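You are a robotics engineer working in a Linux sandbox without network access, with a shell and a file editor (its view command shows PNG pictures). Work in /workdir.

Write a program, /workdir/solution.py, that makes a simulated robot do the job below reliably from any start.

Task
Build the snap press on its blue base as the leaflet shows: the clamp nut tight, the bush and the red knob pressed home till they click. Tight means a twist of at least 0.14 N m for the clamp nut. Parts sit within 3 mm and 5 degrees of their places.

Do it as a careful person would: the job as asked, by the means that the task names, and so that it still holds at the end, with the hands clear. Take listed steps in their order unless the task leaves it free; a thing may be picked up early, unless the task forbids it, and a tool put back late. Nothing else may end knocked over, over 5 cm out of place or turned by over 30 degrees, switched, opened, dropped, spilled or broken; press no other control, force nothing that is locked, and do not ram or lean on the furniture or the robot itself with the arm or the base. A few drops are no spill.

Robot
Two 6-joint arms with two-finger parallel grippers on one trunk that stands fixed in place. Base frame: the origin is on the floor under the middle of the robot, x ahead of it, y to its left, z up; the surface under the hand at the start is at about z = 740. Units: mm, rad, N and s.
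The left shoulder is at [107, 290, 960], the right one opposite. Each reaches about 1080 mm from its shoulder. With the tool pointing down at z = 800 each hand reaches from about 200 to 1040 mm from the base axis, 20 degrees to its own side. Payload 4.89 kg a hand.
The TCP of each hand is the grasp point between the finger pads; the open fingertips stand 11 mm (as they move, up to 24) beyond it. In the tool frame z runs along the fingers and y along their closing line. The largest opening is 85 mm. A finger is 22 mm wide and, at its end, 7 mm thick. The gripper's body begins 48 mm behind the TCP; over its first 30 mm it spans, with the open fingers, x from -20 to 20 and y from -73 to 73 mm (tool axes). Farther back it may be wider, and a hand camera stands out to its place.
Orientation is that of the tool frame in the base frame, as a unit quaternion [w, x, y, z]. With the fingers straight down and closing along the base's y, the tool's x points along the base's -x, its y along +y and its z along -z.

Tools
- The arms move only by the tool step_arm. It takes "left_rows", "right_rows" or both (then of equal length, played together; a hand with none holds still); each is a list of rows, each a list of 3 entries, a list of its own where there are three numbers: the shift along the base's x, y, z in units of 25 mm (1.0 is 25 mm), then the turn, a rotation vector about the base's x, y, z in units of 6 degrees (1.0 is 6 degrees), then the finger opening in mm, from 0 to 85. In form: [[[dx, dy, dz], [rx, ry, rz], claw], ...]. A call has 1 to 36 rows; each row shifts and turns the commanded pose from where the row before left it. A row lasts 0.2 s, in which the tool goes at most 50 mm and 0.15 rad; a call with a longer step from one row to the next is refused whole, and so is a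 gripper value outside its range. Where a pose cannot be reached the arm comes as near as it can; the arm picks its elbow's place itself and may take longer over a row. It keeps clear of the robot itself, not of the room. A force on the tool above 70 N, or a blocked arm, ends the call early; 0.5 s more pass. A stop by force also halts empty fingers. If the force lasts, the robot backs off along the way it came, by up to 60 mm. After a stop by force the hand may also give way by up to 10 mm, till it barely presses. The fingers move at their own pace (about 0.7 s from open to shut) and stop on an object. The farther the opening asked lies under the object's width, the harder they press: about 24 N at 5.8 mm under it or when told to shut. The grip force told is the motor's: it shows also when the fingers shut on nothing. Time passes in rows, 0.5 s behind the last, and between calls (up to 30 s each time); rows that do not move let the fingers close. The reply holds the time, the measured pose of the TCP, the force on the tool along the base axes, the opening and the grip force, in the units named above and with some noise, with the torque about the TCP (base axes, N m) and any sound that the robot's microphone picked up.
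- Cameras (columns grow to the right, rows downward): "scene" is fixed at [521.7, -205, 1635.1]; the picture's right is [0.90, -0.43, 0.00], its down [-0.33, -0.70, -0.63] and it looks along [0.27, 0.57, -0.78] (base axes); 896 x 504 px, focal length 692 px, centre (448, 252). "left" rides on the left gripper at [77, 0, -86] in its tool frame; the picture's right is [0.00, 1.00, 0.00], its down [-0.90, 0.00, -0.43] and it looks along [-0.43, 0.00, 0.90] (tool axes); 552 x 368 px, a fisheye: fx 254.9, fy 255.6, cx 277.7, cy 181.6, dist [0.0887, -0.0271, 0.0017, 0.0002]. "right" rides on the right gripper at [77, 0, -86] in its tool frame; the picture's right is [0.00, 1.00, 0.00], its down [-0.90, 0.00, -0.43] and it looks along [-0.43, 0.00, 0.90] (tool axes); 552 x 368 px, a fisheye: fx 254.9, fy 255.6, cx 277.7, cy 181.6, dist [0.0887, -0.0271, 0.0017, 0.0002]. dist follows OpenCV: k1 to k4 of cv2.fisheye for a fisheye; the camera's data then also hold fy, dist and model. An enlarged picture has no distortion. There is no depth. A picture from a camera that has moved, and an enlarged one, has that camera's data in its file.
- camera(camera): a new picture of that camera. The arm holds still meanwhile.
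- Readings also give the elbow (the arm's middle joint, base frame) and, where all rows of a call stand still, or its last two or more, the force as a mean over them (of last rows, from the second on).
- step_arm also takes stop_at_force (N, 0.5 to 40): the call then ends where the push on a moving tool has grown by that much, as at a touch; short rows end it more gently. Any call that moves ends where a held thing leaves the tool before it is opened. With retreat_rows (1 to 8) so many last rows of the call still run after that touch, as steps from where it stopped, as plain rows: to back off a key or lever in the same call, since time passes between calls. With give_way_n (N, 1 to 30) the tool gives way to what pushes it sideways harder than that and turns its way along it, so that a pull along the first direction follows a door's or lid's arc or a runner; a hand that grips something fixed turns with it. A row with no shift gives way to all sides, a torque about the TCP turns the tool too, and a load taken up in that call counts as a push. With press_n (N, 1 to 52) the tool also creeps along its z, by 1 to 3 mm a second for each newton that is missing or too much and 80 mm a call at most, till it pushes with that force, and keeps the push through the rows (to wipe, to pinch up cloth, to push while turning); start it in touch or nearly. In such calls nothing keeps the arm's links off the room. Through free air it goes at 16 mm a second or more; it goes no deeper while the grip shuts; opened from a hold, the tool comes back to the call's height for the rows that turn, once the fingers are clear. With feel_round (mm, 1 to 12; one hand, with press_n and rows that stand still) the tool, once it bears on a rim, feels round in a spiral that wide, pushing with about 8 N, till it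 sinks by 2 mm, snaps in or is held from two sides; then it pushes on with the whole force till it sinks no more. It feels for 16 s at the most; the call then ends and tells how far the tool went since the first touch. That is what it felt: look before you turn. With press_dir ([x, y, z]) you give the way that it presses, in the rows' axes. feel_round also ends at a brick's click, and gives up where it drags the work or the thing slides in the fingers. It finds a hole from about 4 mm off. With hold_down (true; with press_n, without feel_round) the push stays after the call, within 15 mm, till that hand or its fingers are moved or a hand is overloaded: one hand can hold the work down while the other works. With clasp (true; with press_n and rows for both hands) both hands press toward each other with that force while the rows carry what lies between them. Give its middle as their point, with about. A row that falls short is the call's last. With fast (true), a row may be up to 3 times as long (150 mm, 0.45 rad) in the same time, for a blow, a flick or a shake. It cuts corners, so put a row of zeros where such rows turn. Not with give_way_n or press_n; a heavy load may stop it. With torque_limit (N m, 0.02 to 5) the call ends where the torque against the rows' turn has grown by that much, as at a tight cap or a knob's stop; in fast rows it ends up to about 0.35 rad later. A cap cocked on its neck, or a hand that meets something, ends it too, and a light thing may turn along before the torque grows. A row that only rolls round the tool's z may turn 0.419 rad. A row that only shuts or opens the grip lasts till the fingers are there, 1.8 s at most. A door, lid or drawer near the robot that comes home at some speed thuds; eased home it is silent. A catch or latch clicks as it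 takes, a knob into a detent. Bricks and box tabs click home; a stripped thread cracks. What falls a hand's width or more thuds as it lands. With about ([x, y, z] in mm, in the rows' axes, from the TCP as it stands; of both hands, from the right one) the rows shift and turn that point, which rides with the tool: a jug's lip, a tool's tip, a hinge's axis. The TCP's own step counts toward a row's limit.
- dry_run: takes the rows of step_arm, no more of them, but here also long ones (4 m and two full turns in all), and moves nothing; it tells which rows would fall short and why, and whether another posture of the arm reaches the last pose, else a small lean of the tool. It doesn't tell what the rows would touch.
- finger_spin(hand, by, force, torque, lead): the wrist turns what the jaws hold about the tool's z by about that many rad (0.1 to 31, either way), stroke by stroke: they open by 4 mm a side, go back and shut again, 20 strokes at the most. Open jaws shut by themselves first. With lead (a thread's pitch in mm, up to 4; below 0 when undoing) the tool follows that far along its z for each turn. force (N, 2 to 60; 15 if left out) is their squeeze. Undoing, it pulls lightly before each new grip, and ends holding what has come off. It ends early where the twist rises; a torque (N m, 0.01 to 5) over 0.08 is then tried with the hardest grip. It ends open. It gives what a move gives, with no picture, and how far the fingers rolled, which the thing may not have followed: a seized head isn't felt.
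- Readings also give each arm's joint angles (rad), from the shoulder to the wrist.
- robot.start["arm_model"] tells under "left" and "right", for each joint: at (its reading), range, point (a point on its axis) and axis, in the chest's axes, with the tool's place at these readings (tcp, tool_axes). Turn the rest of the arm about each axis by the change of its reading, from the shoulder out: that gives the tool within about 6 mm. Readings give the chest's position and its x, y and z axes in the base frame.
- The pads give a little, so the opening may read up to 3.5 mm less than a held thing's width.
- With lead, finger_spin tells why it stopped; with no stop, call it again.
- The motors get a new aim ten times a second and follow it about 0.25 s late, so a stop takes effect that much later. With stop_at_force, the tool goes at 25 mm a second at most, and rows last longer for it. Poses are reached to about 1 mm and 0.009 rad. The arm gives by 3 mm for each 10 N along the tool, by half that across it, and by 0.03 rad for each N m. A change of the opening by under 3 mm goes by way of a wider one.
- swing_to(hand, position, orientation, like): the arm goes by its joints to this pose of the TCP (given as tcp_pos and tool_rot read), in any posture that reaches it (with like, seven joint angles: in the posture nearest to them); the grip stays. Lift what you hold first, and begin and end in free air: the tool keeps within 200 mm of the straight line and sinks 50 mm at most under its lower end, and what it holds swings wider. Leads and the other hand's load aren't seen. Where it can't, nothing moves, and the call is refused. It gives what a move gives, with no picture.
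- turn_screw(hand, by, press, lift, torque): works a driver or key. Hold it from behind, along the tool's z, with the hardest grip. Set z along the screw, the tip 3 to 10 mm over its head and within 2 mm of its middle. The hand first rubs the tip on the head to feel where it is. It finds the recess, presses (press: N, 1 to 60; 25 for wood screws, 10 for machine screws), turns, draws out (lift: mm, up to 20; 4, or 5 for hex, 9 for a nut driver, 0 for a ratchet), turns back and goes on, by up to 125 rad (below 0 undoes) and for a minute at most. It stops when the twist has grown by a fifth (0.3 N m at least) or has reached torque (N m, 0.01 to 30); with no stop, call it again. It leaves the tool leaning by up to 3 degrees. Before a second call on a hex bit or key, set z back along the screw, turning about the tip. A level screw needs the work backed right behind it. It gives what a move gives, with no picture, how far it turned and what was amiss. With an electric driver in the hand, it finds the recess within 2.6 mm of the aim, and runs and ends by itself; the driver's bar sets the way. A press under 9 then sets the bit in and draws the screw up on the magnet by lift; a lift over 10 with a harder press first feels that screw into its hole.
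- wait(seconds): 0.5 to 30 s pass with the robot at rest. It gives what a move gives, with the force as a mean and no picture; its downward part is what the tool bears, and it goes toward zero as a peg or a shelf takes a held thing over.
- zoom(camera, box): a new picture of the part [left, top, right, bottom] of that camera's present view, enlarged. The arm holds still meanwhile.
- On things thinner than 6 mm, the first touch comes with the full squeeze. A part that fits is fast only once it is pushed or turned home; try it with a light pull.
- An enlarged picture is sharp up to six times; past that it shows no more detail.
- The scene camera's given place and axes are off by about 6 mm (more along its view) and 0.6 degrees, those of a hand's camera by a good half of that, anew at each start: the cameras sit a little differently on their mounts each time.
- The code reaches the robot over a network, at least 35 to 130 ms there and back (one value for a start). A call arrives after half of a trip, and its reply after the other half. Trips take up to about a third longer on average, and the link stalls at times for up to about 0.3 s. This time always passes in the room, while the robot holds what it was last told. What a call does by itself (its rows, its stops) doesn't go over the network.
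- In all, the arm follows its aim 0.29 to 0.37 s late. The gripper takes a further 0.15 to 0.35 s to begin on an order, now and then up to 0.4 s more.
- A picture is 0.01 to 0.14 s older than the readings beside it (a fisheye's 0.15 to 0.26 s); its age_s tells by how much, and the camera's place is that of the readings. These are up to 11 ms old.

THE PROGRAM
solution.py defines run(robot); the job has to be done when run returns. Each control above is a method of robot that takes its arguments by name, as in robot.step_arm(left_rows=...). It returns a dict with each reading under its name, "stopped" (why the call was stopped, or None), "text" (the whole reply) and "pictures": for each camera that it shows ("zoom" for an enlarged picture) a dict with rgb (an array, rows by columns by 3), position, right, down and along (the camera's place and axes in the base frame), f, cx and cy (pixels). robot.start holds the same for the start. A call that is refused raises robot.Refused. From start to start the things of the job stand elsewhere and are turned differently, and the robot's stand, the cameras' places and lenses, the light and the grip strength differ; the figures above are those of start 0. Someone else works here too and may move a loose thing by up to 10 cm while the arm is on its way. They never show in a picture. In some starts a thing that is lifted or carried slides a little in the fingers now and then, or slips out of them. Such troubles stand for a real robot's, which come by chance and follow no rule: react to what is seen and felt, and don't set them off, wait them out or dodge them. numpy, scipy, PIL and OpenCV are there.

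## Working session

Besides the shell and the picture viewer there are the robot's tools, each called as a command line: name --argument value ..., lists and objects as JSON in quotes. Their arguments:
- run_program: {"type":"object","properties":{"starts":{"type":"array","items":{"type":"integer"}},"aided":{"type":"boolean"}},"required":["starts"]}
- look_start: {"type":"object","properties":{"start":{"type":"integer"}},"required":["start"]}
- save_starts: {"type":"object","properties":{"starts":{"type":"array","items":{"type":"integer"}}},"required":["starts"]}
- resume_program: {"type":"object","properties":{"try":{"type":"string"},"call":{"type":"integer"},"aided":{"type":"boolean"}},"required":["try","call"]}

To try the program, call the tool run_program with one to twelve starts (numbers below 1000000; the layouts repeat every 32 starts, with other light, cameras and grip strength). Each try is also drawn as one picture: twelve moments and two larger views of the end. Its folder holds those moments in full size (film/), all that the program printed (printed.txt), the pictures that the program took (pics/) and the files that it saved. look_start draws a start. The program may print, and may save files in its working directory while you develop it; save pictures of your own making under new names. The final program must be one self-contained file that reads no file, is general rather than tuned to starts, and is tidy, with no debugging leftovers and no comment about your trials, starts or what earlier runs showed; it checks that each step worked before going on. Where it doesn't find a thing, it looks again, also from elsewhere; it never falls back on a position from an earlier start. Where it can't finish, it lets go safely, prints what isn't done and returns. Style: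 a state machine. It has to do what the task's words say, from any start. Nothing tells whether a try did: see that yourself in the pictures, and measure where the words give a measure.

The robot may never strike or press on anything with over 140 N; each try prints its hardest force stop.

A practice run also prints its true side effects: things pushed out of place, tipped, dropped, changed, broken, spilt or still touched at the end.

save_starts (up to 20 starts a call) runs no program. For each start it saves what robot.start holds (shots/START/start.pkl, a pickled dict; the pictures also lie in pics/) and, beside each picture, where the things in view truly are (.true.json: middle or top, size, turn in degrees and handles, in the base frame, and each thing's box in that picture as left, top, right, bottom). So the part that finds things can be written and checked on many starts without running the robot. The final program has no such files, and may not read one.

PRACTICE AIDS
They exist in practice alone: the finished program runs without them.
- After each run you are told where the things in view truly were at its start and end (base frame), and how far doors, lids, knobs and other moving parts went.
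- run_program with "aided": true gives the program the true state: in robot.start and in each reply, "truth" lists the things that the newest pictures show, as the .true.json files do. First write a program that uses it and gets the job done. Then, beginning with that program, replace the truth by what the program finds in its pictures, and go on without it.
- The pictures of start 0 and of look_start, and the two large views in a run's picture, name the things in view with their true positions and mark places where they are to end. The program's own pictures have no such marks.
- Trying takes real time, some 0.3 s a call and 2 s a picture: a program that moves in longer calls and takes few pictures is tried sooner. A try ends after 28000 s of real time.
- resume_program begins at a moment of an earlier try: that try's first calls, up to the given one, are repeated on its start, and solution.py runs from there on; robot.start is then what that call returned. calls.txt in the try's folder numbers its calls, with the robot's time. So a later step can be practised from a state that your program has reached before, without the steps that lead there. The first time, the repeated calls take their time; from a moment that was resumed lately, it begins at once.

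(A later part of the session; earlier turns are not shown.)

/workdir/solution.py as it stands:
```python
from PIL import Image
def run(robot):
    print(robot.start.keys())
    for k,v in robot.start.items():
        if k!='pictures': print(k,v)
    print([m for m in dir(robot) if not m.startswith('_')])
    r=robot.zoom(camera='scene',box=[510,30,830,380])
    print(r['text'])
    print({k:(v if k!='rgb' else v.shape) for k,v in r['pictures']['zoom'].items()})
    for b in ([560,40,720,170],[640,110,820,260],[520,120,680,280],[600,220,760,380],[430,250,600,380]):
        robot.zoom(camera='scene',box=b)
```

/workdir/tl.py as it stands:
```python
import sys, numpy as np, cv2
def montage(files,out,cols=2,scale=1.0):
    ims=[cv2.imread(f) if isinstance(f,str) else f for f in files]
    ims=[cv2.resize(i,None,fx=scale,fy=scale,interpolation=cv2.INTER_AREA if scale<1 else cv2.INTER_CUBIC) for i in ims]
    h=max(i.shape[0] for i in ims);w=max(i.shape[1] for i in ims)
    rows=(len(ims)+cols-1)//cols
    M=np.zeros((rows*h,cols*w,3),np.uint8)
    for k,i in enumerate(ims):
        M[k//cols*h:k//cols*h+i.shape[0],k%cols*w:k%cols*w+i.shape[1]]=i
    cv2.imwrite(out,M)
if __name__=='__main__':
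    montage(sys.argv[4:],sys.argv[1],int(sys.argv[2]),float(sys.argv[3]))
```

View /tmp/m.png

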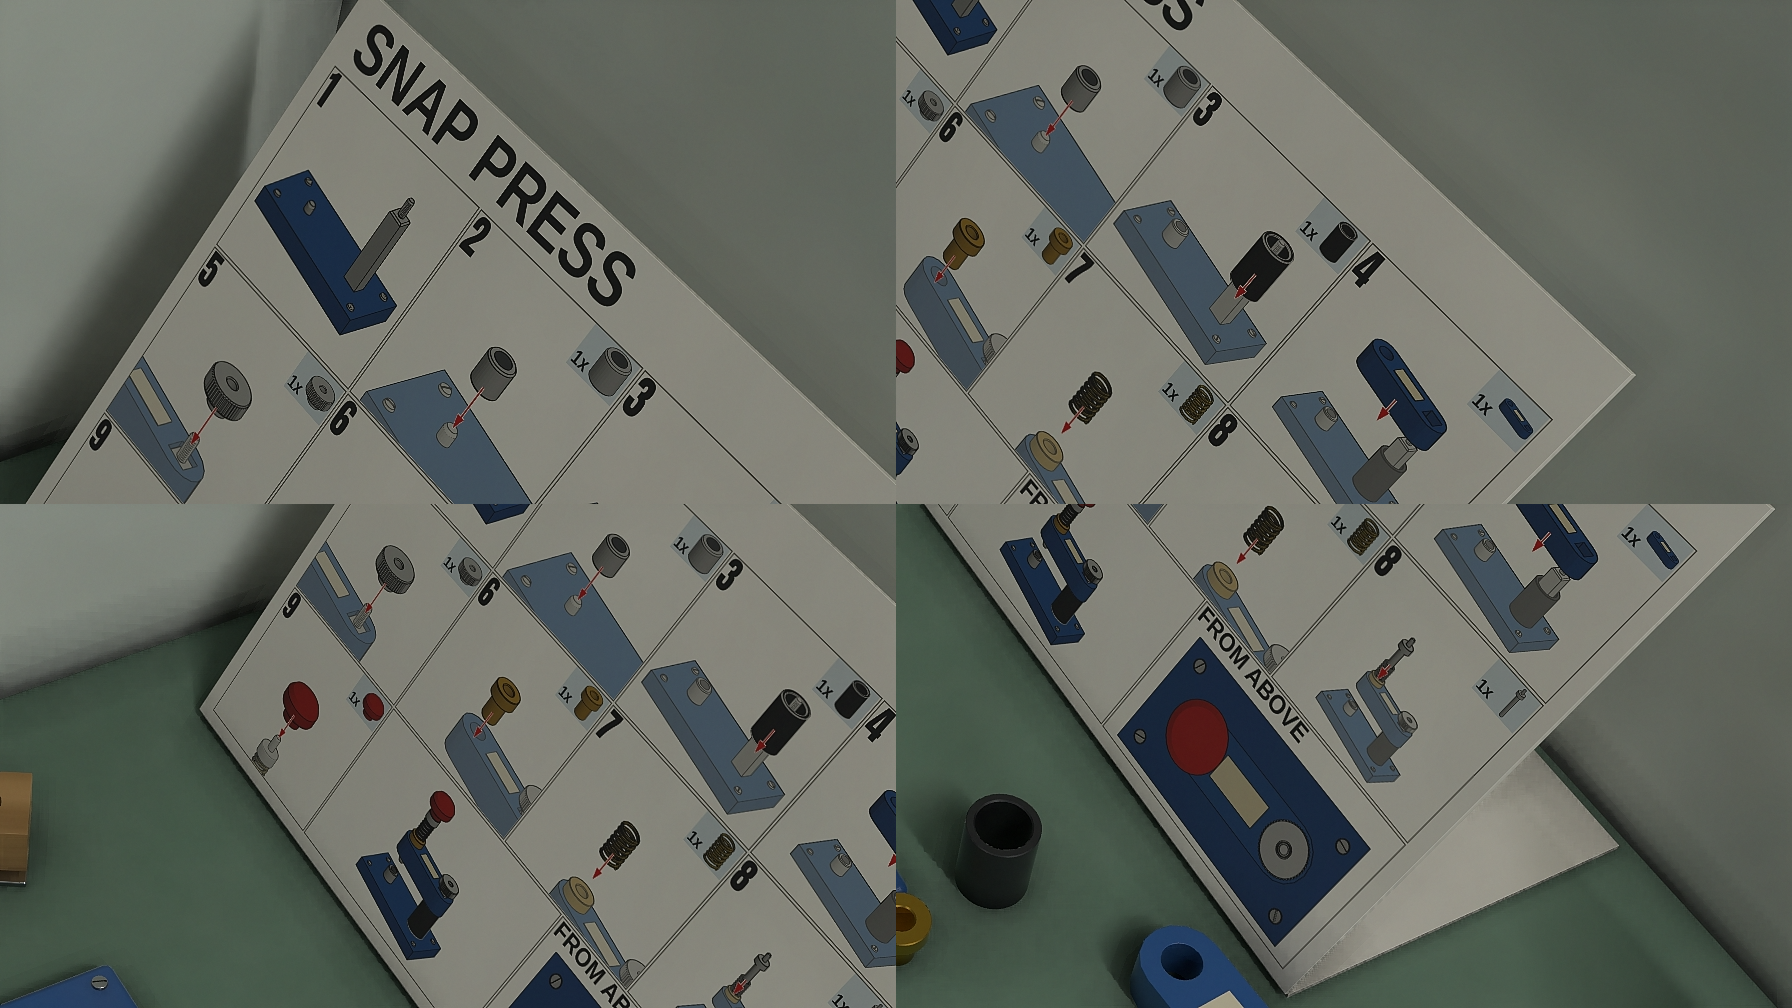

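View /tmp/m2.png

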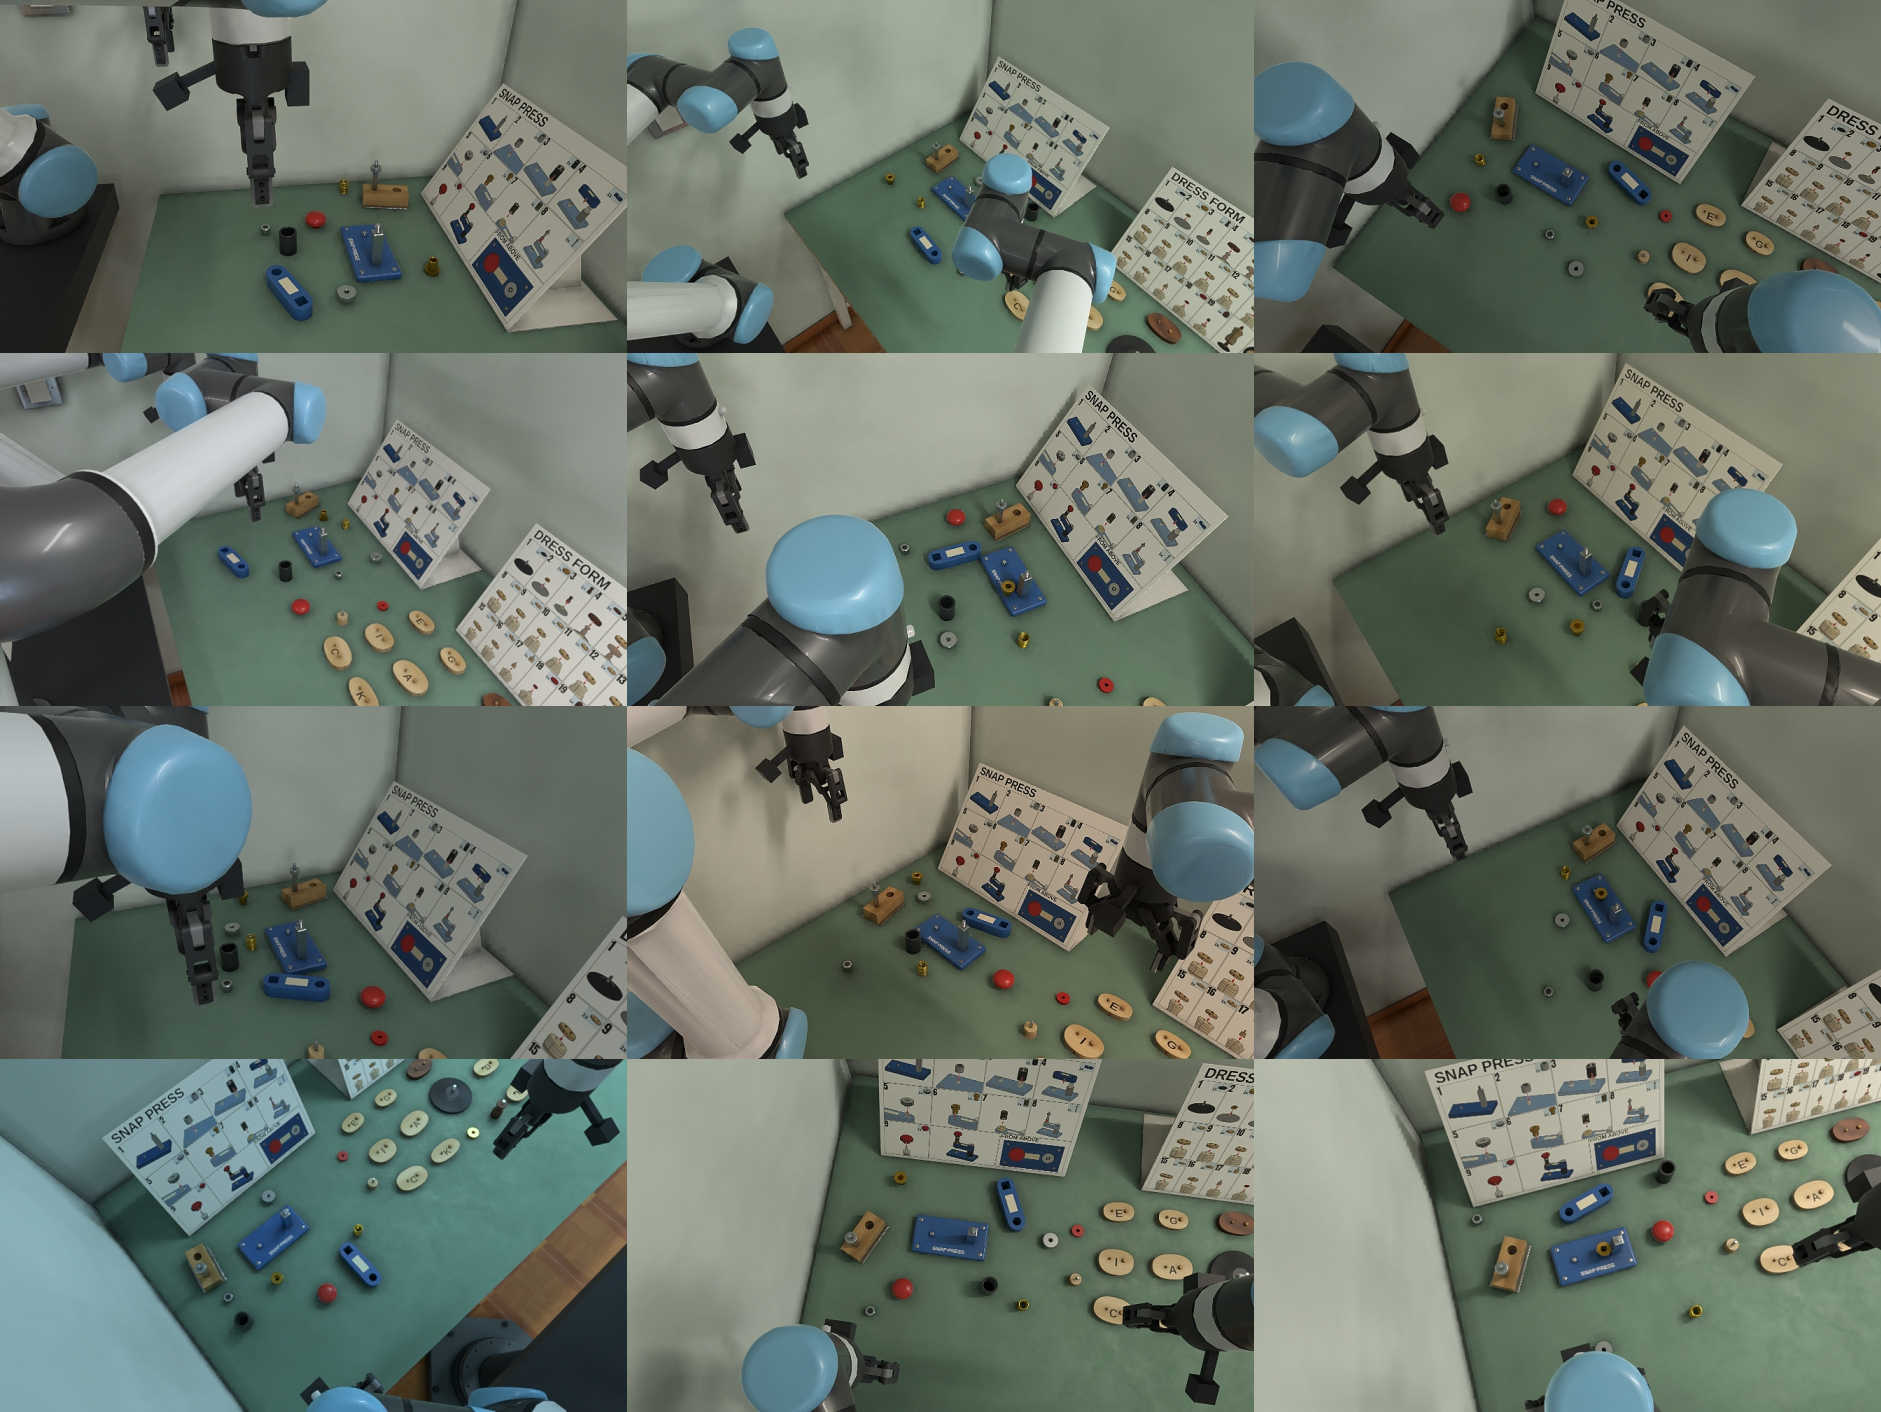

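```bash
cd /workdir; cat > tr.py <<'E'
import json,glob,pickle,sys
def truth(s):
    T={}
    for f in sorted(glob.glob(f'shots/{s}/pics/*.true.json')):
        for t in json.load(open(f))['things']:
            if t['name'].startswith('form'): continue
            T[t['name']]=t
    return T
if __name__=='__main__':
  for s in map(int,sys.argv[1:]):
    st=pickle.load(open(f'shots/{s}/start.pkl','rb'))
    print('==',s,st['left_tcp_pos'],st['right_tcp_pos'],st['chest position'],st['pictures']['scene']['position'])
    for n,t in sorted(truth(s).items()):
        print('  ',n,[int(x) for x in t['centre']],[int(x) for x in t['size']],t['yaw'],t['tilt'],t['foot_top_z'],{k:v for k,v in t.items() if k not in('name','centre','size','yaw','tilt','foot_top_z','box')} or '')
E
python3 tr.py 1 2 3 4 5 6 7 8 9 10 11 12 13 14 15
```

```text
== 1 [326.7, 455.3, 1106.1] [471.2, 52.5, 1072.8] [0.1, 0.1, 960.0] [ 463.5 -418.  1332.7]
   clamp nut [610, 194, 748] [34, 34, 16] -128.0 0 [740.0, 756.0] 
   column spacer [523, 340, 763] [35, 35, 46] 39.0 0 [740.0, 786.0] 
   guide bush [780, 240, 754] [28, 28, 29] -132.0 180 [740.0, 769.0] 
   lower die [483, 404, 748] [20, 20, 16] 88.0 0 [740.0, 756.0] 
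   neck disc [732, 32, 744] [27, 27, 8] -90.0 0 [740.0, 748.0] 
   palm knob [589, 417, 755] [44, 44, 29] -20.0 0 [740.0, 769.0] 
   press head [512, 211, 753] [123, 38, 26] -66.0 0 [740.0, 766.0] 
   press ram [734, 492, 795] [24, 24, 102] -102.0 0 [744.0, 846.0] 
   return spring [674, 544, 755] [22, 22, 30] -174.0 0 [740.0, 770.0] 
== 2 [361.2, 428.5, 1122.1] [560.7, 1.7, 1021.9] [-0.1, -0.1, 960.0] [ 162.8 -332.4 1848.4]
   clamp nut [872, 364, 748] [34, 34, 16] 138.0 0 [740.0, 756.0] 
   column collar [657, -218, 745] [30, 30, 10] -90.0 0 [740.0, 750.0] 
   column spacer [898, 176, 763] [35, 35, 46] -86.0 0 [740.0, 786.0] 
   guide bush [658, 540, 754] [28, 28, 29] -166.0 0 [740.0, 769.0] 
   lower die [624, 161, 748] [20, 20, 16] 122.0 0 [740.0, 756.0] 
   neck disc [832, 82, 744] [27, 27, 8] -90.0 0 [740.0, 748.0] 
   palm knob [886, 274, 755] [44, 44, 29] 38.0 0 [740.0, 769.0] 
   press head [597, 284, 753] [123, 38, 26] 86.0 0 [740.0, 766.0] 
   press ram [812, 507, 795] [24, 24, 102] -83.0 0 [744.0, 846.0] 
   return spring [676, 409, 755] [22, 22, 30] -165.0 0 [740.0, 770.0] 
== 3 [420.7, 433.6, 1097.9] [474.2, 7.0, 1130.7] [-0.1, -0.1, 960.0] [ 374.4  143.2 1711.3]
   clamp nut [522, 193, 748] [34, 34, 16] -9.0 0 [740.0, 756.0] 
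   column spacer [576, 417, 763] [35, 35, 46] -43.0 0 [740.0, 786.0] 
   guide bush [626, 216, 754] [28, 28, 29] 64.0 0 [740.0, 769.0] 
   lower die [556, 281, 748] [20, 20, 16] 104.0 0 [740.0, 756.0] 
   palm knob [510, 491, 755] [44, 44, 29] 149.0 0 [740.0, 769.0] 
   press head [755, 191, 753] [123, 38, 26] -106.0 0 [740.0, 766.0] 
   press ram [714, 517, 795] [24, 24, 102] -62.0 0 [744.0, 846.0] 
   return spring [618, 514, 755] [22, 22, 30] -25.0 0 [740.0, 770.0] 
== 4 [354.6, 434.0, 1053.4] [382.0, 68.2, 1105.1] [-0.1, -0.0, 959.8] [ 192.1 -671.7 1607.1]
   clamp nut [755, 192, 748] [34, 34, 16] -127.0 0 [740.0, 756.0] 
   column spacer [504, 227, 763] [35, 35, 46] 28.0 0 [740.0, 786.0] 
   guide bush [705, 427, 754] [28, 28, 29] -69.0 180 [740.0, 769.0] 
   lower die [630, 172, 748] [20, 20, 16] -143.0 0 [740.0, 756.0] 
   palm knob [495, 100, 755] [44, 44, 29] 36.0 0 [740.0, 769.0] 
   press head [394, 330, 753] [123, 38, 26] 105.0 0 [740.0, 766.0] 
   press ram [644, 492, 795] [24, 24, 102] -67.0 0 [744.0, 846.0] 
   ram block [667, 502, 757] [100, 60, 34] 23.0 0 [740.0, 774.0] 
   return spring [746, 360, 755] [22, 22, 30] -30.0 0 [740.0, 770.0] 
== 5 [361.1, 428.9, 1065.2] [474.2, -0.5, 1120.4] [0.1, -0.1, 960.0] [ 472.7 -182.3 1641.7]
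   clamp nut [643, 226, 748] [34, 34, 16] -43.0 0 [740.0, 756.0] 
   column spacer [665, 288, 763] [35, 35, 46] 2.0 0 [740.0, 786.0] 
   guide bush [798, 276, 770] [28, 28, 29] 1.0 0 [756.0, 785.0] 
   lower die [639, 474, 748] [20, 20, 16] -163.0 0 [740.0, 756.0] 
   palm knob [782, 512, 755] [44, 44, 29] -132.0 0 [740.0, 769.0] 
   press head [736, 412, 753] [123, 38, 26] 175.0 0 [740.0, 766.0] 
   press ram [865, 449, 795] [24, 24, 102] -82.0 0 [744.0, 846.0] 
   return spring [779, 168, 755] [22, 22, 30] 108.0 0 [740.0, 770.0] 
== 6 [426.7, 426.6, 1028.2] [560.3, -11.2, 1023.6] [0.1, 0.0, 959.9] [ 282.9 -116.3 1614.3]
   clamp nut [565, 332, 748] [34, 34, 16] -41.0 0 [740.0, 756.0] 
   column collar [557, -218, 745] [30, 30, 10] -90.0 0 [740.0, 750.0] 
   column spacer [708, 158, 763] [35, 35, 46] 112.0 0 [740.0, 786.0] 
   guide bush [581, 220, 754] [28, 28, 29] -8.0 0 [740.0, 769.0] 
   lower die [648, 237, 748] [20, 20, 16] 148.0 0 [740.0, 756.0] 
   neck disc [732, 82, 744] [27, 27, 8] -90.0 0 [740.0, 748.0] 
   palm knob [745, 497, 755] [44, 44, 29] 142.0 0 [740.0, 769.0] 
   press head [756, 255, 753] [123, 38, 26] 31.0 0 [740.0, 766.0] 
   press ram [604, 529, 795] [24, 24, 102] -55.0 0 [744.0, 846.0] 
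   ram block [624, 544, 757] [100, 60, 34] 35.0 0 [740.0, 774.0] 
   return spring [456, 300, 755] [22, 22, 30] -143.0 0 [740.0, 770.0] 
== 7 [422.4, 489.9, 1086.4] [560.7, 10.3, 1026.9] [-0.1, -0.1, 960.3] [ 544.1 -399.3 1351.9]
   clamp nut [671, 462, 748] [34, 34, 16] 157.0 0 [740.0, 756.0] 
   column collar [657, -218, 745] [30, 30, 10] -90.0 0 [740.0, 750.0] 
   column spacer [643, 351, 763] [35, 35, 46] 104.0 0 [740.0, 786.0] 
   guide bush [720, 570, 754] [28, 28, 29] 170.0 0 [740.0, 769.0] 
   lower die [624, 288, 748] [20, 20, 16] -52.0 0 [740.0, 756.0] 
   neck disc [832, 82, 744] [27, 27, 8] -90.0 0 [740.0, 748.0] 
   palm knob [859, 161, 755] [44, 44, 29] -87.0 0 [740.0, 769.0] 
   press head [742, 235, 753] [123, 38, 26] 152.0 0 [740.0, 766.0] 
   press ram [838, 531, 795] [24, 24, 102] -76.0 0 [744.0, 846.0] 
   return spring [696, 393, 755] [22, 22, 30] -49.0 0 [740.0, 770.0] 
== 8 [460.8, 575.9, 1099.5] [560.3, 17.0, 1087.6] [-0.3, 0.1, 959.9] [  76.8 -126.1 1563. ]
   clamp nut [687, 552, 748] [34, 34, 16] 61.0 0 [740.0, 756.0] 
   column spacer [557, 450, 763] [35, 35, 46] -69.0 0 [740.0, 786.0] 
   guide bush [719, 614, 754] [28, 28, 29] -43.0 0 [740.0, 769.0] 
   lower die [417, 505, 748] [20, 20, 16] 112.0 0 [740.0, 756.0] 
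   neck disc [682, 132, 744] [27, 27, 8] -90.0 0 [740.0, 748.0] 
   palm knob [625, 243, 755] [44, 44, 29] -32.0 0 [740.0, 769.0] 
   press head [729, 382, 753] [123, 38, 26] -72.0 0 [740.0, 766.0] 
   press ram [567, 590, 795] [24, 24, 102] -79.0 0 [744.0, 846.0] 
   ram block [592, 595, 757] [100, 60, 34] 11.0 0 [740.0, 774.0] 
   return spring [524, 382, 755] [22, 22, 30] -75.0 0 [740.0, 770.0] 
== 9 [464.6, 403.8, 1111.7] [559.6, -35.7, 1079.1] [0.0, -0.1, 960.1] [ 430.   -64.7 1718.2]
   clamp nut [626, 322, 748] [34, 34, 16] -10.0 0 [740.0, 756.0] 
   column collar [607, -268, 745] [30, 30, 10] -90.0 0 [740.0, 750.0] 
   column spacer [618, 162, 763] [35, 35, 46] 111.0 0 [740.0, 786.0] 
   guide bush [730, 326, 770] [28, 28, 29] 8.0 0 [756.0, 785.0] 
   lower die [521, 191, 748] [20, 20, 16] 2.0 0 [740.0, 756.0] 
   neck disc [782, 32, 744] [27, 27, 8] -90.0 0 [740.0, 748.0] 
   palm knob [734, 99, 755] [44, 44, 29] 49.0 0 [740.0, 769.0] 
   press head [804, 207, 753] [123, 38, 26] 46.0 0 [740.0, 766.0] 
   press ram [772, 466, 795] [24, 24, 102] -81.0 0 [744.0, 846.0] 
   return spring [692, 427, 755] [22, 22, 30] 133.0 0 [740.0, 770.0] 
== 10 [354.9, 500.2, 1045.2] [474.4, 3.2, 1116.4] [0.1, 0.0, 960.0] [ 396.7  497.7 1703.1]
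   clamp nut [816, 299, 748] [34, 34, 16] 136.0 0 [740.0, 756.0] 
   column spacer [612, 533, 763] [35, 35, 46] -177.0 0 [740.0, 786.0] 
   guide bush [638, 416, 754] [28, 28, 29] 152.0 0 [740.0, 769.0] 
   lower die [680, 527, 748] [20, 20, 16] 164.0 0 [740.0, 756.0] 
   palm knob [538, 351, 755] [44, 44, 29] -119.0 0 [740.0, 769.0] 
   press head [538, 249, 753] [123, 38, 26] -1.0 0 [740.0, 766.0] 
   press ram [747, 531, 795] [24, 24, 102] -100.0 0 [744.0, 846.0] 
   return spring [604, 195, 755] [22, 22, 30] 179.0 0 [740.0, 770.0] 
== 11 [444.4, 469.9, 1070.2] [559.3, 37.4, 1083.8] [-0.0, 0.1, 960.0] [ 475.   340.  1760.2]
   clamp nut [750, 141, 748] [34, 34, 16] 37.0 0 [740.0, 756.0] 
   column collar [607, -218, 745] [30, 30, 10] -90.0 0 [740.0, 750.0] 
   column spacer [630, 263, 763] [35, 35, 46] -163.0 0 [740.0, 786.0] 
   guide bush [843, 484, 754] [28, 28, 29] -12.0 0 [740.0, 769.0] 
   lower die [546, 501, 748] [20, 20, 16] -133.0 0 [740.0, 756.0] 
   neck disc [782, 82, 744] [27, 27, 8] -90.0 0 [740.0, 748.0] 
   palm knob [601, 442, 755] [44, 44, 29] -12.0 0 [740.0, 769.0] 
   press head [818, 235, 753] [123, 38, 26] 23.0 0 [740.0, 766.0] 
   press ram [679, 553, 795] [24, 24, 102] -115.0 0 [744.0, 846.0] 
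   ram block [702, 543, 757] [100, 60, 34] -25.0 0 [740.0, 774.0] 
   return spring [602, 188, 755] [22, 22, 30] -6.0 0 [740.0, 770.0] 
== 12 [387.8, 404.8, 1054.0] [469.8, 64.7, 1130.2] [0.0, -0.1, 959.8] [ 404.7  417.1 1701.3]
   clamp nut [445, 341, 748] [34, 34, 16] -103.0 0 [740.0, 756.0] 
   column spacer [756, 112, 763] [35, 35, 46] -113.0 0 [740.0, 786.0] 
   guide bush [628, 287, 770] [28, 28, 29] -24.0 0 [756.0, 785.0] 
   lower die [766, 515, 748] [20, 20, 16] -1.0 0 [740.0, 756.0] 
   neck disc [682, 32, 744] [27, 27, 8] -90.0 0 [740.0, 748.0] 
   palm knob [637, 157, 755] [44, 44, 29] -12.0 0 [740.0, 769.0] 
   press head [737, 289, 753] [123, 38, 26] -75.0 0 [740.0, 766.0] 
   press ram [633, 485, 795] [24, 24, 102] -119.0 0 [744.0, 846.0] 
   ram block [655, 473, 757] [100, 60, 34] -29.0 0 [740.0, 774.0] 
   return spring [466, 150, 755] [22, 22, 30] 99.0 0 [740.0, 770.0] 
== 13 [500.0, 501.4, 1095.0] [558.0, 53.7, 1065.8] [-0.1, 0.1, 960.1] [ 445.9  199.7 1719.7]
   clamp nut [885, 248, 748] [34, 34, 16] 18.0 0 [740.0, 756.0] 
   column collar [657, -218, 745] [30, 30, 10] -90.0 0 [740.0, 750.0] 
   column spacer [694, 406, 763] [35, 35, 46] -71.0 0 [740.0, 786.0] 
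   guide bush [811, 322, 770] [28, 28, 29] 27.0 0 [756.0, 785.0] 
   lower die [687, 263, 748] [20, 20, 16] -118.0 0 [740.0, 756.0] 
   neck disc [832, 82, 744] [27, 27, 8] -90.0 0 [740.0, 748.0] 
   palm knob [798, 169, 755] [44, 44, 29] -108.0 0 [740.0, 769.0] 
   press head [872, 360, 753] [123, 38, 26] -90.0 0 [740.0, 766.0] 
   press ram [758, 501, 795] [24, 24, 102] -88.0 0 [744.0, 846.0] 
   ram block [783, 502, 757] [100, 60, 34] 2.0 0 [740.0, 774.0] 
   return spring [570, 375, 755] [22, 22, 30] 141.0 0 [740.0, 770.0] 
== 14 [351.8, 436.7, 1053.3] [556.1, 69.4, 1029.7] [-0.0, -0.1, 959.9] [ 357.6 -647.7 1510.3]
   clamp nut [651, 135, 748] [34, 34, 16] 100.0 0 [740.0, 756.0] 
   column spacer [549, 231, 763] [35, 35, 46] 56.0 0 [740.0, 786.0] 
   guide bush [668, 211, 752] [28, 28, 29] -34.0 74 [730.0, 774.0] 
   lower die [594, 319, 748] [20, 20, 16] 118.0 0 [740.0, 756.0] 
   neck disc [732, 32, 744] [27, 27, 8] -90.0 0 [740.0, 748.0] 
   palm knob [454, 236, 755] [44, 44, 29] 129.0 0 [740.0, 769.0] 
   press head [769, 239, 753] [123, 38, 26] -86.0 0 [740.0, 766.0] 
   press ram [672, 520, 795] [24, 24, 102] -122.0 0 [744.0, 846.0] 
   return spring [731, 85, 755] [22, 22, 30] -75.0 0 [740.0, 770.0] 
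== 15 [430.8, 482.3, 1060.4] [560.7, 7.0, 1096.3] [-0.2, -0.0, 959.9] [ 351.9  263.9 1714.7]
   clamp nut [527, 153, 748] [34, 34, 16] -5.0 0 [740.0, 756.0] 
   column collar [557, -218, 745] [30, 30, 10] -90.0 0 [740.0, 750.0] 
   column spacer [644, 218, 763] [35, 35, 46] -11.0 0 [740.0, 786.0] 
   guide bush [743, 315, 754] [28, 28, 29] -45.0 0 [740.0, 769.0] 
   lower die [629, 520, 748] [20, 20, 16] 118.0 0 [740.0, 756.0] 
   neck disc [732, 82, 744] [27, 27, 8] -90.0 0 [740.0, 748.0] 
   palm knob [743, 214, 755] [44, 44, 29] 113.0 0 [740.0, 769.0] 
   press head [811, 347, 753] [123, 38, 26] -87.0 0 [740.0, 766.0] 
   press ram [717, 492, 795] [24, 24, 102] -81.0 0 [744.0, 846.0] 
   return spring [482, 228, 755] [22, 22, 30] 111.0 0 [740.0, 770.0] 
```

```bash
cd /workdir; mkdir -p dev; cat > dev/base.py <<'E'
import math, pickle, os, time
import numpy as np, cv2
from scipy.spatial.transform import Rotation as Rot
DOWN=np.array([[-1.,0,0],[0,1,0],[0,0,-1]])
def Rz(a): return Rot.from_rotvec([0,0,a]).as_matrix()
def Rv(v): return Rot.from_rotvec(v).as_matrix()
def q2R(q): return Rot.from_quat([q[1],q[2],q[3],q[0]]).as_matrix()
class H:
    def __init__(s,robot,hand='left'):
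        s.r=robot; s.h=hand; s.last=robot.start; s.claw=85
    def upd(s,r):
        s.last=r; return r
    @property
    def p(s): return np.array(s.last[s.h+'_tcp_pos'],float)
    @property
    def R(s): return q2R(s.last[s.h+'_tool_rot'])
    def step(s,rows,**k): return s.upd(s.r.step_arm(**{s.h+'_rows':rows},**k))
    def go(s,p=None,R=None,claw=None,v=30,w=0.12,still=1,**k):
        if claw is not None: s.claw=claw
        d=np.zeros(3) if p is None else np.array(p,float)-s.p
        rv=np.zeros(3) if R is None else Rot.from_matrix(R@s.R.T).as_rotvec()
        n=max(1,math.ceil(np.linalg.norm(d)/v),math.ceil(np.linalg.norm(rv)/w))
        rows=[[list(d/n/25),list(np.degrees(rv)/n/6),s.claw]]*n+[[[0,0,0],[0,0,0],s.claw]]*still
        while rows:
            r=s.step(rows[:36],**k); rows=rows[36:]
            if r['stopped']: break
        return r
    def show(s,tag=''):
        r=s.last;h=s.h
        print(tag,'t',r['time_s'],'p',r[h+'_tcp_pos'],'rv',np.round(np.degrees(Rot.from_matrix(s.R@DOWN.T).as_rotvec()),2),'F',r[h+'_force'],'M',r[h+'_moment'],'gap',r[h+'_finger_gap'],r[h+'_gripper_force'],'stop',r['stopped'],extra(r))
def extra(r):
    return [l for l in r['text'].split('\n') if not l.startswith(('left_','right_','time_s','chest'))]
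def tru(r): return {t['name']:t for t in r.get('truth',[])}
def proj(pic,P):
    d=np.array(P,float)-pic['position']
    x,y,z=d@pic['right'],d@pic['down'],d@pic['along']
    if 'dist' in pic:
        r=np.hypot(x,y);th=np.arctan2(r,z);k=pic['dist']
        td=th*(1+k[0]*th**2+k[1]*th**4+k[2]*th**6+k[3]*th**8)
        return np.stack([pic['cx']+pic['f']*td*x/r,pic['cy']+pic['fy']*td*y/r],-1)
    return np.stack([pic['cx']+pic['f']*x/z,pic['cy']+pic['f']*y/z],-1)
E
cat dev/base.py > solution.py; cat >> solution.py <<'E'
def run(robot):
    print(os.getcwd(), os.path.exists('/workdir/dev/base.py'))
    L=H(robot)
    T=tru(robot.start)
    r=L.go([700,320,1000]); print(r['text']); print(r.keys(), r['pictures'].keys())
    def look(P,zs,tag):
        pic=robot.camera(camera='left')['pictures']['left']
        uv=proj(pic,P)
        for z in zs:
            w,h=276/z,184/z
            r=robot.zoom(camera='left',box=[uv[0]-w,uv[1]-h,uv[0]+w,uv[1]+h])
            print(tag,r['text'],{k:(v if k!='rgb' else v.shape) for k,v in r['pictures']['zoom'].items()})
    look([800,320,750],[2,4],'base')
    for n in ['lower die','column spacer','press head','return spring','press ram','clamp nut','guide bush','palm knob']:
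        c=np.array(T[n]['centre'])
        L.go([c[0]-20,c[1],880 if n!='press ram' else 900]); L.show(n)
        look(c,[4 if n in('press head','press ram') else 6],n)
        L.go([c[0]-20,c[1],920])
E
```

```text
(no output)
```

run_program --starts '[0]' --aided true

```text
start 0: the program ran to its end; ended at 35 s after 36 calls; force stops 0; side effects: none; picture: runs/003_start0/film.png
truly, at the start (base frame, mm): lower die middle [730.0, 384.0, 748.0], turned -28.0 degrees; column spacer middle [912.0, 224.0, 763.0], turned -171.0 degrees; press head middle [957.0, 95.0, 753.0], turned -86.0 degrees; return spring middle [810.0, 91.0, 755.0], turned -15.0 degrees; press ram middle [807.0, 522.0, 795.0], turned -119.0 degrees; clamp nut middle [680.0, 203.0, 748.0], turned -131.0 degrees; guide bush middle [851.0, 209.0, 754.0], turned -54.0 degrees; palm knob middle [612.0, 199.0, 755.0], turned 105.0 degrees; form slice middle [718.0, -53.0, 750.0], turned -97.0 degrees; form neck middle [772.0, 32.0, 759.0], turned -90.0 degrees; form slice middle [717.0, -173.0, 750.0], turned -91.0 degrees; form slice middle [822.0, -53.0, 750.0], turned -90.0 degrees
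truly, at the end (base frame, mm): lower die middle [730.0, 384.0, 748.0], turned -28.0 degrees; column spacer middle [912.0, 224.0, 763.0], turned -171.0 degrees; press head middle [957.0, 95.0, 753.0], turned -86.0 degrees; return spring middle [810.0, 91.0, 755.0], turned -15.0 degrees; press ram middle [807.0, 522.0, 795.0], turned -119.0 degrees; clamp nut middle [680.0, 203.0, 748.0], turned -131.0 degrees; guide bush middle [851.0, 209.0, 754.0], turned -54.0 degrees; palm knob middle [612.0, 199.0, 755.0], turned 105.0 degrees; form neck middle [772.0, 32.0, 759.0], turned -90.0 degrees; form slice middle [718.0, -53.0, 750.0], turned -97.0 degrees; neck disc middle [882.0, 32.0, 744.0], turned -90.0 degrees; form slice middle [822.0, -53.0, 750.0], turned -90.0 degrees; ram block middle [828.0, 510.0, 757.0], turned -29.0 degrees; form slice middle [717.0, -173.0, 750.0], turned -91.0 degrees
F [-0.6, 0.2, -0.2] M [-0.01, 0.04, 0.01] gap 85.1 0.1 stop stopped in row 14 (left hand): the arm was blocked (forearm on something outside); the commanded pose is now the measured one ["left joints allow a turn about the tool's z of: [2.793, -3.142]", 'the left forearm leant on something, up to 35 N', 'stops so far: 1', 'stopped in row 14 (left hand): the arm was blocked (forearm on something outside); the commanded pose is now the measured one']
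press ram 3.44 times; it has an f, cx and cy of its own {'position': array([710.2, 436.2, 991.9]), 'right': array([ 0.0022,  1.    , -0.0032]), 'down': array([ 8.988e-01, -6.000e-04,  4.384e-01]), 'along': array([ 0.4384, -0.0039, -0.8988]), 'f': 877.6, 'cx': -97.7, 'cy': 273.5, 'age_s': 0.235, 'rgb': (552, 552, 3)}
clamp nut t 25.3 p [657.6, 201.7, 879.3] rv [-0.23 -0.23 -0.69] F [-0.6, 0.4, -0.1] M [-0.01, 0.0, 0.0] gap 85.1 0.0 stop None ["left joints allow a turn about the tool's z of: [3.142, -2.793]", 'hardest press of base, trunk or arm so far: 66 N', 'stops so far: 2']
clamp nut 5.92 times; it has an f, cx and cy of its own {'position': array([579.3, 203.2, 964.2]), 'right': array([ 0.0139,  0.9999, -0.002 ]), 'down': array([ 0.901 , -0.0116,  0.4338]), 'along': array([ 0.4337, -0.0078, -0.9011]), 'f': 1509.4, 'cx': 265.0, 'cy': 295.3, 'age_s': 0.207, 'rgb': (552, 552, 3)}
guide bush t 28.8 p [832.7, 209.0, 879.9] rv [-0.23 -0.11 -0.69] F [0.4, 0.7, 0.2] M [-0.01, 0.0, 0.0] gap 85.1 0.0 stop None ["left joints allow a turn about the tool's z of: [3.142, -2.967]", 'hardest press of base, trunk or arm so far: 66 N', 'stops so far: 2']
guide bush 5.92 times; it has an f, cx and cy of its own {'position': array([754.4, 210.3, 964.8]), 'right': array([ 0.0139,  0.9999, -0.0022]), 'down': array([ 0.9013, -0.0115,  0.4329]), 'along': array([ 0.4328, -0.008 , -0.9014]), 'f': 1509.4, 'cx': 272.2, 'cy': 303.7, 'age_s': 0.231, 'rgb': (552, 552, 3)}
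palm knob t 33.1 p [592.2, 198.3, 881.2] rv [-0.23 -0.23 -0.69] F [0.6, -0.8, -0.2] M [0.02, -0.01, 0.0] gap 85.1 0.1 stop None ["left joints allow a turn about the tool's z of: [3.142, -2.793]", 'hardest press of base, trunk or arm so far: 66 N', 'stops so far: 2']
palm knob 5.93 times; it has an f, cx and cy of its own {'position': array([513.8, 199.4, 966.2]), 'right': array([ 0.0138,  0.9999, -0.0023]), 'down': array([ 0.901 , -0.0115,  0.4337]), 'along': array([ 0.4336, -0.008 , -0.901 ]), 'f': 1511.3, 'cx': 266.0, 'cy': 296.8, 'age_s': 0.217, 'rgb': (552, 552, 3)}
```

```bash
cd /workdir; cut -c1-420 runs/003_start0/printed.txt | head -48; ls runs/003_start0/pics | grep png | tr '\n' ' '
```

```text
/workdir/runs/003_start0 True
time_s: 3.4
left_tcp_pos: [699.3, 318.9, 1000.7]
left_tool_rot: [0.0, 0.0, 1.0, 0.0]
left_force: [0.8, 0.3, -0.1]
left_moment: [-0.01, 0.02, 0.0]
left_finger_gap: 85.1
left_gripper_force: 0.0
left_joint angles: [-0.052, 0.38, 0.0, 1.48, 1.859, 1.571, -0.052]
left_elbow: [220.9, 422.2, 1353.9]
right_tcp_pos: [560.4, 18.2, 1096.6]
right_tool_rot: [0.001, 0.0, 1.0, 0.0]
right_force: [-0.8, -0.8, 0.3]
right_moment: [-0.01, -0.01, -0.04]
right_finger_gap: 85.4
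right_gripper_force: 0.1
right_joint angles: [0.517, 0.384, 0.0, 1.225, 1.613, 1.571, 0.517]
right_elbow: [194.4, -335.5, 1354.2]
left joints allow a turn about the tool's z of: [2.967, -2.967]
chest position: [0.0, -0.0, 960.0]
chest axes: [[1.0, -0.0001, 0.0001], [0.0001, 1.0, 0.0], [-0.0001, 0.0, 1.0]]
dict_keys(['stopped', 'text', 'time_s', 'left_tcp_pos', 'left_tool_rot', 'left_force', 'left_moment', 'left_finger_gap', 'left_gripper_force', 'left_joint angles', 'left_elbow', 'right_tcp_pos', 'right_tool_rot', 'right_force', 'right_moment', 'right_finger_gap', 'right_gripper_force', 'right_joint angles', 'right_elbow', "left joints allow a turn about the tool's z of", 'chest position', 'chest axes', 'truth', 'pict
base 1.76 times; it has an f, cx and cy of its own {'position': array([ 621.2,  319.2, 1085.8]), 'right': array([1.1e-03, 1.0e+00, 8.0e-04]), 'down': array([ 0.9028, -0.0014,  0.4301]), 'along': array([ 4.301e-01,  3.000e-04, -9.028e-01]), 'f': 449.2, 'cx': 274.6, 'cy': 251.5, 'age_s': 0.226, 'rgb': (552, 552, 3)}
base 3.88 times; it has an f, cx and cy of its own {'position': array([ 621.2,  319.2, 1085.8]), 'right': array([1.1e-03, 1.0e+00, 7.0e-04]), 'down': array([ 0.9027, -0.0014,  0.4302]), 'along': array([ 4.302e-01,  2.000e-04, -9.027e-01]), 'f': 988.1, 'cx': 273.7, 'cy': 229.7, 'age_s': 0.219, 'rgb': (552, 552, 3)}
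lower die t 5.5 p [711.4, 385.0, 880.0] rv [0. 0. 0.] F [0.0, 0.6, -0.1] M [0.01, -0.02, 0.02] gap 85.1 0.0 stop None ["left joints allow a turn about the tool's z of: [2.793, -3.142]"]
lower die 5.92 times; it has an f, cx and cy of its own {'position': array([633.3, 385.3, 965.3]), 'right': array([6.e-04, 1.e+00, 6.e-04]), 'down': array([ 9.028e-01, -8.000e-04,  4.302e-01]), 'along': array([ 4.302e-01,  2.000e-04, -9.028e-01]), 'f': 1509.4, 'cx': 284.5, 'cy': 315.9, 'age_s': 0.211, 'rgb': (552, 552, 3)}
column spacer t 9.7 p [890.4, 224.9, 879.6] rv [0. 0. 0.] F [-0.3, 0.2, 0.3] M [0.0, 0.01, -0.03] gap 85.1 0.0 stop None ["left joints allow a turn about the tool's z of: [3.142, -2.967]"]
column spacer 5.92 times; it has an f, cx and cy of its own {'position': array([812.5, 224.9, 965.2]), 'right': array([0.001 , 1.    , 0.0011]), 'down': array([ 0.9027, -0.0014,  0.4303]), 'along': array([ 4.303e-01,  6.000e-04, -9.027e-01]), 'f': 1509.4, 'cx': 283.0, 'cy': 255.9, 'age_s': 0.217, 'rgb': (552, 552, 3)}
press head t 12.8 p [921.9, 132.9, 891.3] rv [ 0.   -0.11  0.  ] F [0.3, 0.5, 0.2] M [-0.02, -0.03, 0.0] gap 85.1 0.1 stop None ['left hand out of reach, approached as far as the arm can: row 4 (row 4: joint 3 at its end (1 is at the shoulder); short by 16.0 mm and 0.0 rad)', "left joints allow a turn about the tool's z of: [3.142, -2.793]"]
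press head 3.82 times; it has an f, cx and cy of its own {'position': array([844.2, 133.2, 976.6]), 'right': array([1.5e-03, 1.0e+00, 6.0e-04]), 'down': array([ 0.9021, -0.0015,  0.4317]), 'along': array([ 4.317e-01, -1.000e-04, -9.021e-01]), 'f': 973.1, 'cx': 434.0, 'cy': 253.7, 'age_s': 0.229, 'rgb': (552, 552, 3)}
return spring t 15.9 p [789.9, 93.0, 877.9] rv [-0.23 -0.57  0.  ] F [0.0, -0.2, 0.7] M [0.0, 0.02, -0.02] gap 85.1 0.0 stop None ["left joints allow a turn about the tool's z of: [3.316, -2.793]"]
return spring 5.93 times; it has an f, cx and cy of its own {'position': array([711. ,  93.4, 962.6]), 'right': array([ 0.0011,  1.    , -0.0031]), 'down': array([8.984e-01, 3.000e-04, 4.392e-01]), 'along': array([ 0.4392, -0.0033, -0.8984]), 'f': 1511.3, 'cx': 287.0, 'cy': 291.3, 'age_s': 0.224, 'rgb': (552, 552, 3)}
press ram t 20.6 p [789.1, 435.7, 907.2] rv [-0.23 -0.46  0.  ] F [-0.6, 0.2, -0.2] M [-0.01, 0.04, 0.01] gap 85.1 0.1 stop stopped in row 14 (left hand): the arm was blocked (forearm on something outside); the commanded pose is now the measured one ["left joints allow a turn about the tool's z of: [2.793, -3.142]", 'the left forearm leant on something, up to 35 N', 'stops so far: 1', 'stopped in row 14 (left hand): 
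press ram 3.44 times; it has an f, cx and cy of its own {'position': array([710.2, 436.2, 991.9]), 'right': array([ 0.0022,  1.    , -0.0032]), 'down': array([ 8.988e-01, -6.000e-04,  4.384e-01]), 'along': array([ 0.4384, -0.0039, -0.8988]), 'f': 877.6, 'cx': -97.7, 'cy': 273.5, 'age_s': 0.235, 'rgb': (552, 552, 3)}
clamp nut t 25.3 p [657.6, 201.7, 879.3] rv [-0.23 -0.23 -0.69] F [-0.6, 0.4, -0.1] M [-0.01, 0.0, 0.0] gap 85.1 0.0 stop None ["left joints allow a turn about the tool's z of: [3.142, -2.793]", 'hardest press of base, trunk or arm so far: 66 N', 'stops so far: 2']
clamp nut 5.92 times; it has an f, cx and cy of its own {'position': array([579.3, 203.2, 964.2]), 'right': array([ 0.0139,  0.9999, -0.002 ]), 'down': array([ 0.901 , -0.0116,  0.4338]), 'along': array([ 0.4337, -0.0078, -0.9011]), 'f': 1509.4, 'cx': 265.0, 'cy': 295.3, 'age_s': 0.207, 'rgb': (552, 552, 3)}
guide bush t 28.8 p [832.7, 209.0, 879.9] rv [-0.23 -0.11 -0.69] F [0.4, 0.7, 0.2] M [-0.01, 0.0, 0.0] gap 85.1 0.0 stop None ["left joints allow a turn about the tool's z of: [3.142, -2.967]", 'hardest press of base, trunk or arm so far: 66 N', 'stops so far: 2']
guide bush 5.92 times; it has an f, cx and cy of its own {'position': array([754.4, 210.3, 964.8]), 'right': array([ 0.0139,  0.9999, -0.0022]), 'down': array([ 0.9013, -0.0115,  0.4329]), 'along': array([ 0.4328, -0.008 , -0.9014]), 'f': 1509.4, 'cx': 272.2, 'cy': 303.7, 'age_s': 0.231, 'rgb': (552, 552, 3)}
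palm knob t 33.1 p [592.2, 198.3, 881.2] rv [-0.23 -0.23 -0.69] F [0.6, -0.8, -0.2] M [0.02, -0.01, 0.0] gap 85.1 0.1 stop None ["left joints allow a turn about the tool's z of: [3.142, -2.793]", 'hardest press of base, trunk or arm so far: 66 N', 'stops so far: 2']
palm knob 5.93 times; it has an f, cx and cy of its own {'position': array([513.8, 199.4, 966.2]), 'right': array([ 0.0138,  0.9999, -0.0023]), 'down': array([ 0.901 , -0.0115,  0.4337]), 'along': array([ 0.4336, -0.008 , -0.901 ]), 'f': 1511.3, 'cx': 266.0, 'cy': 296.8, 'age_s': 0.217, 'rgb': (552, 552, 3)}
000_left.png 000_right.png 000_scene.png 002_left.png 003_zoom.png 004_zoom.png 007_left.png 008_zoom.png 011_left.png 012_zoom.png 016_left.png 017_zoom.png 020_left.png 021_zoom.png 025_left.png 026_zoom.png 030_left.png 031_zoom.png 035_left.png 036_zoom.png 039_left.png 040_zoom.png 
```

View /workdir/runs/003_start0/film.png

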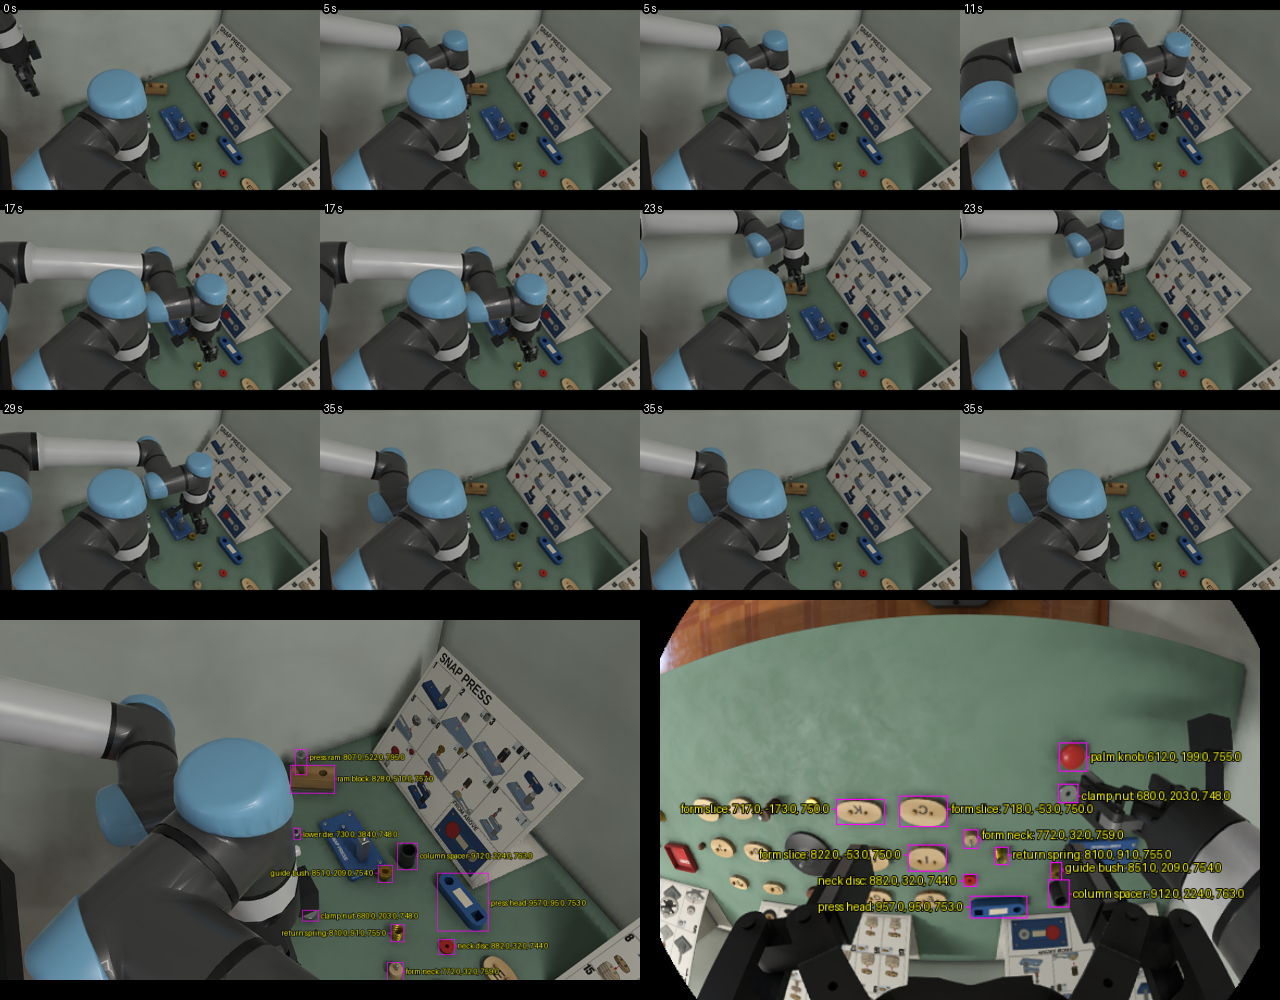

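```bash
cd /workdir; P=runs/003_start0/pics; python3 tl.py /tmp/m.png 3 1 $P/004_zoom.png $P/008_zoom.png $P/012_zoom.png $P/017_zoom.png $P/021_zoom.png $P/026_zoom.png $P/031_zoom.png $P/036_zoom.png $P/040_zoom.png;  python3 tl.py /tmp/m2.png 2 1.4 $P/002_left.png $P/007_left.png $P/025_left.png $P/039_left.png
```

```text
(no output)
```

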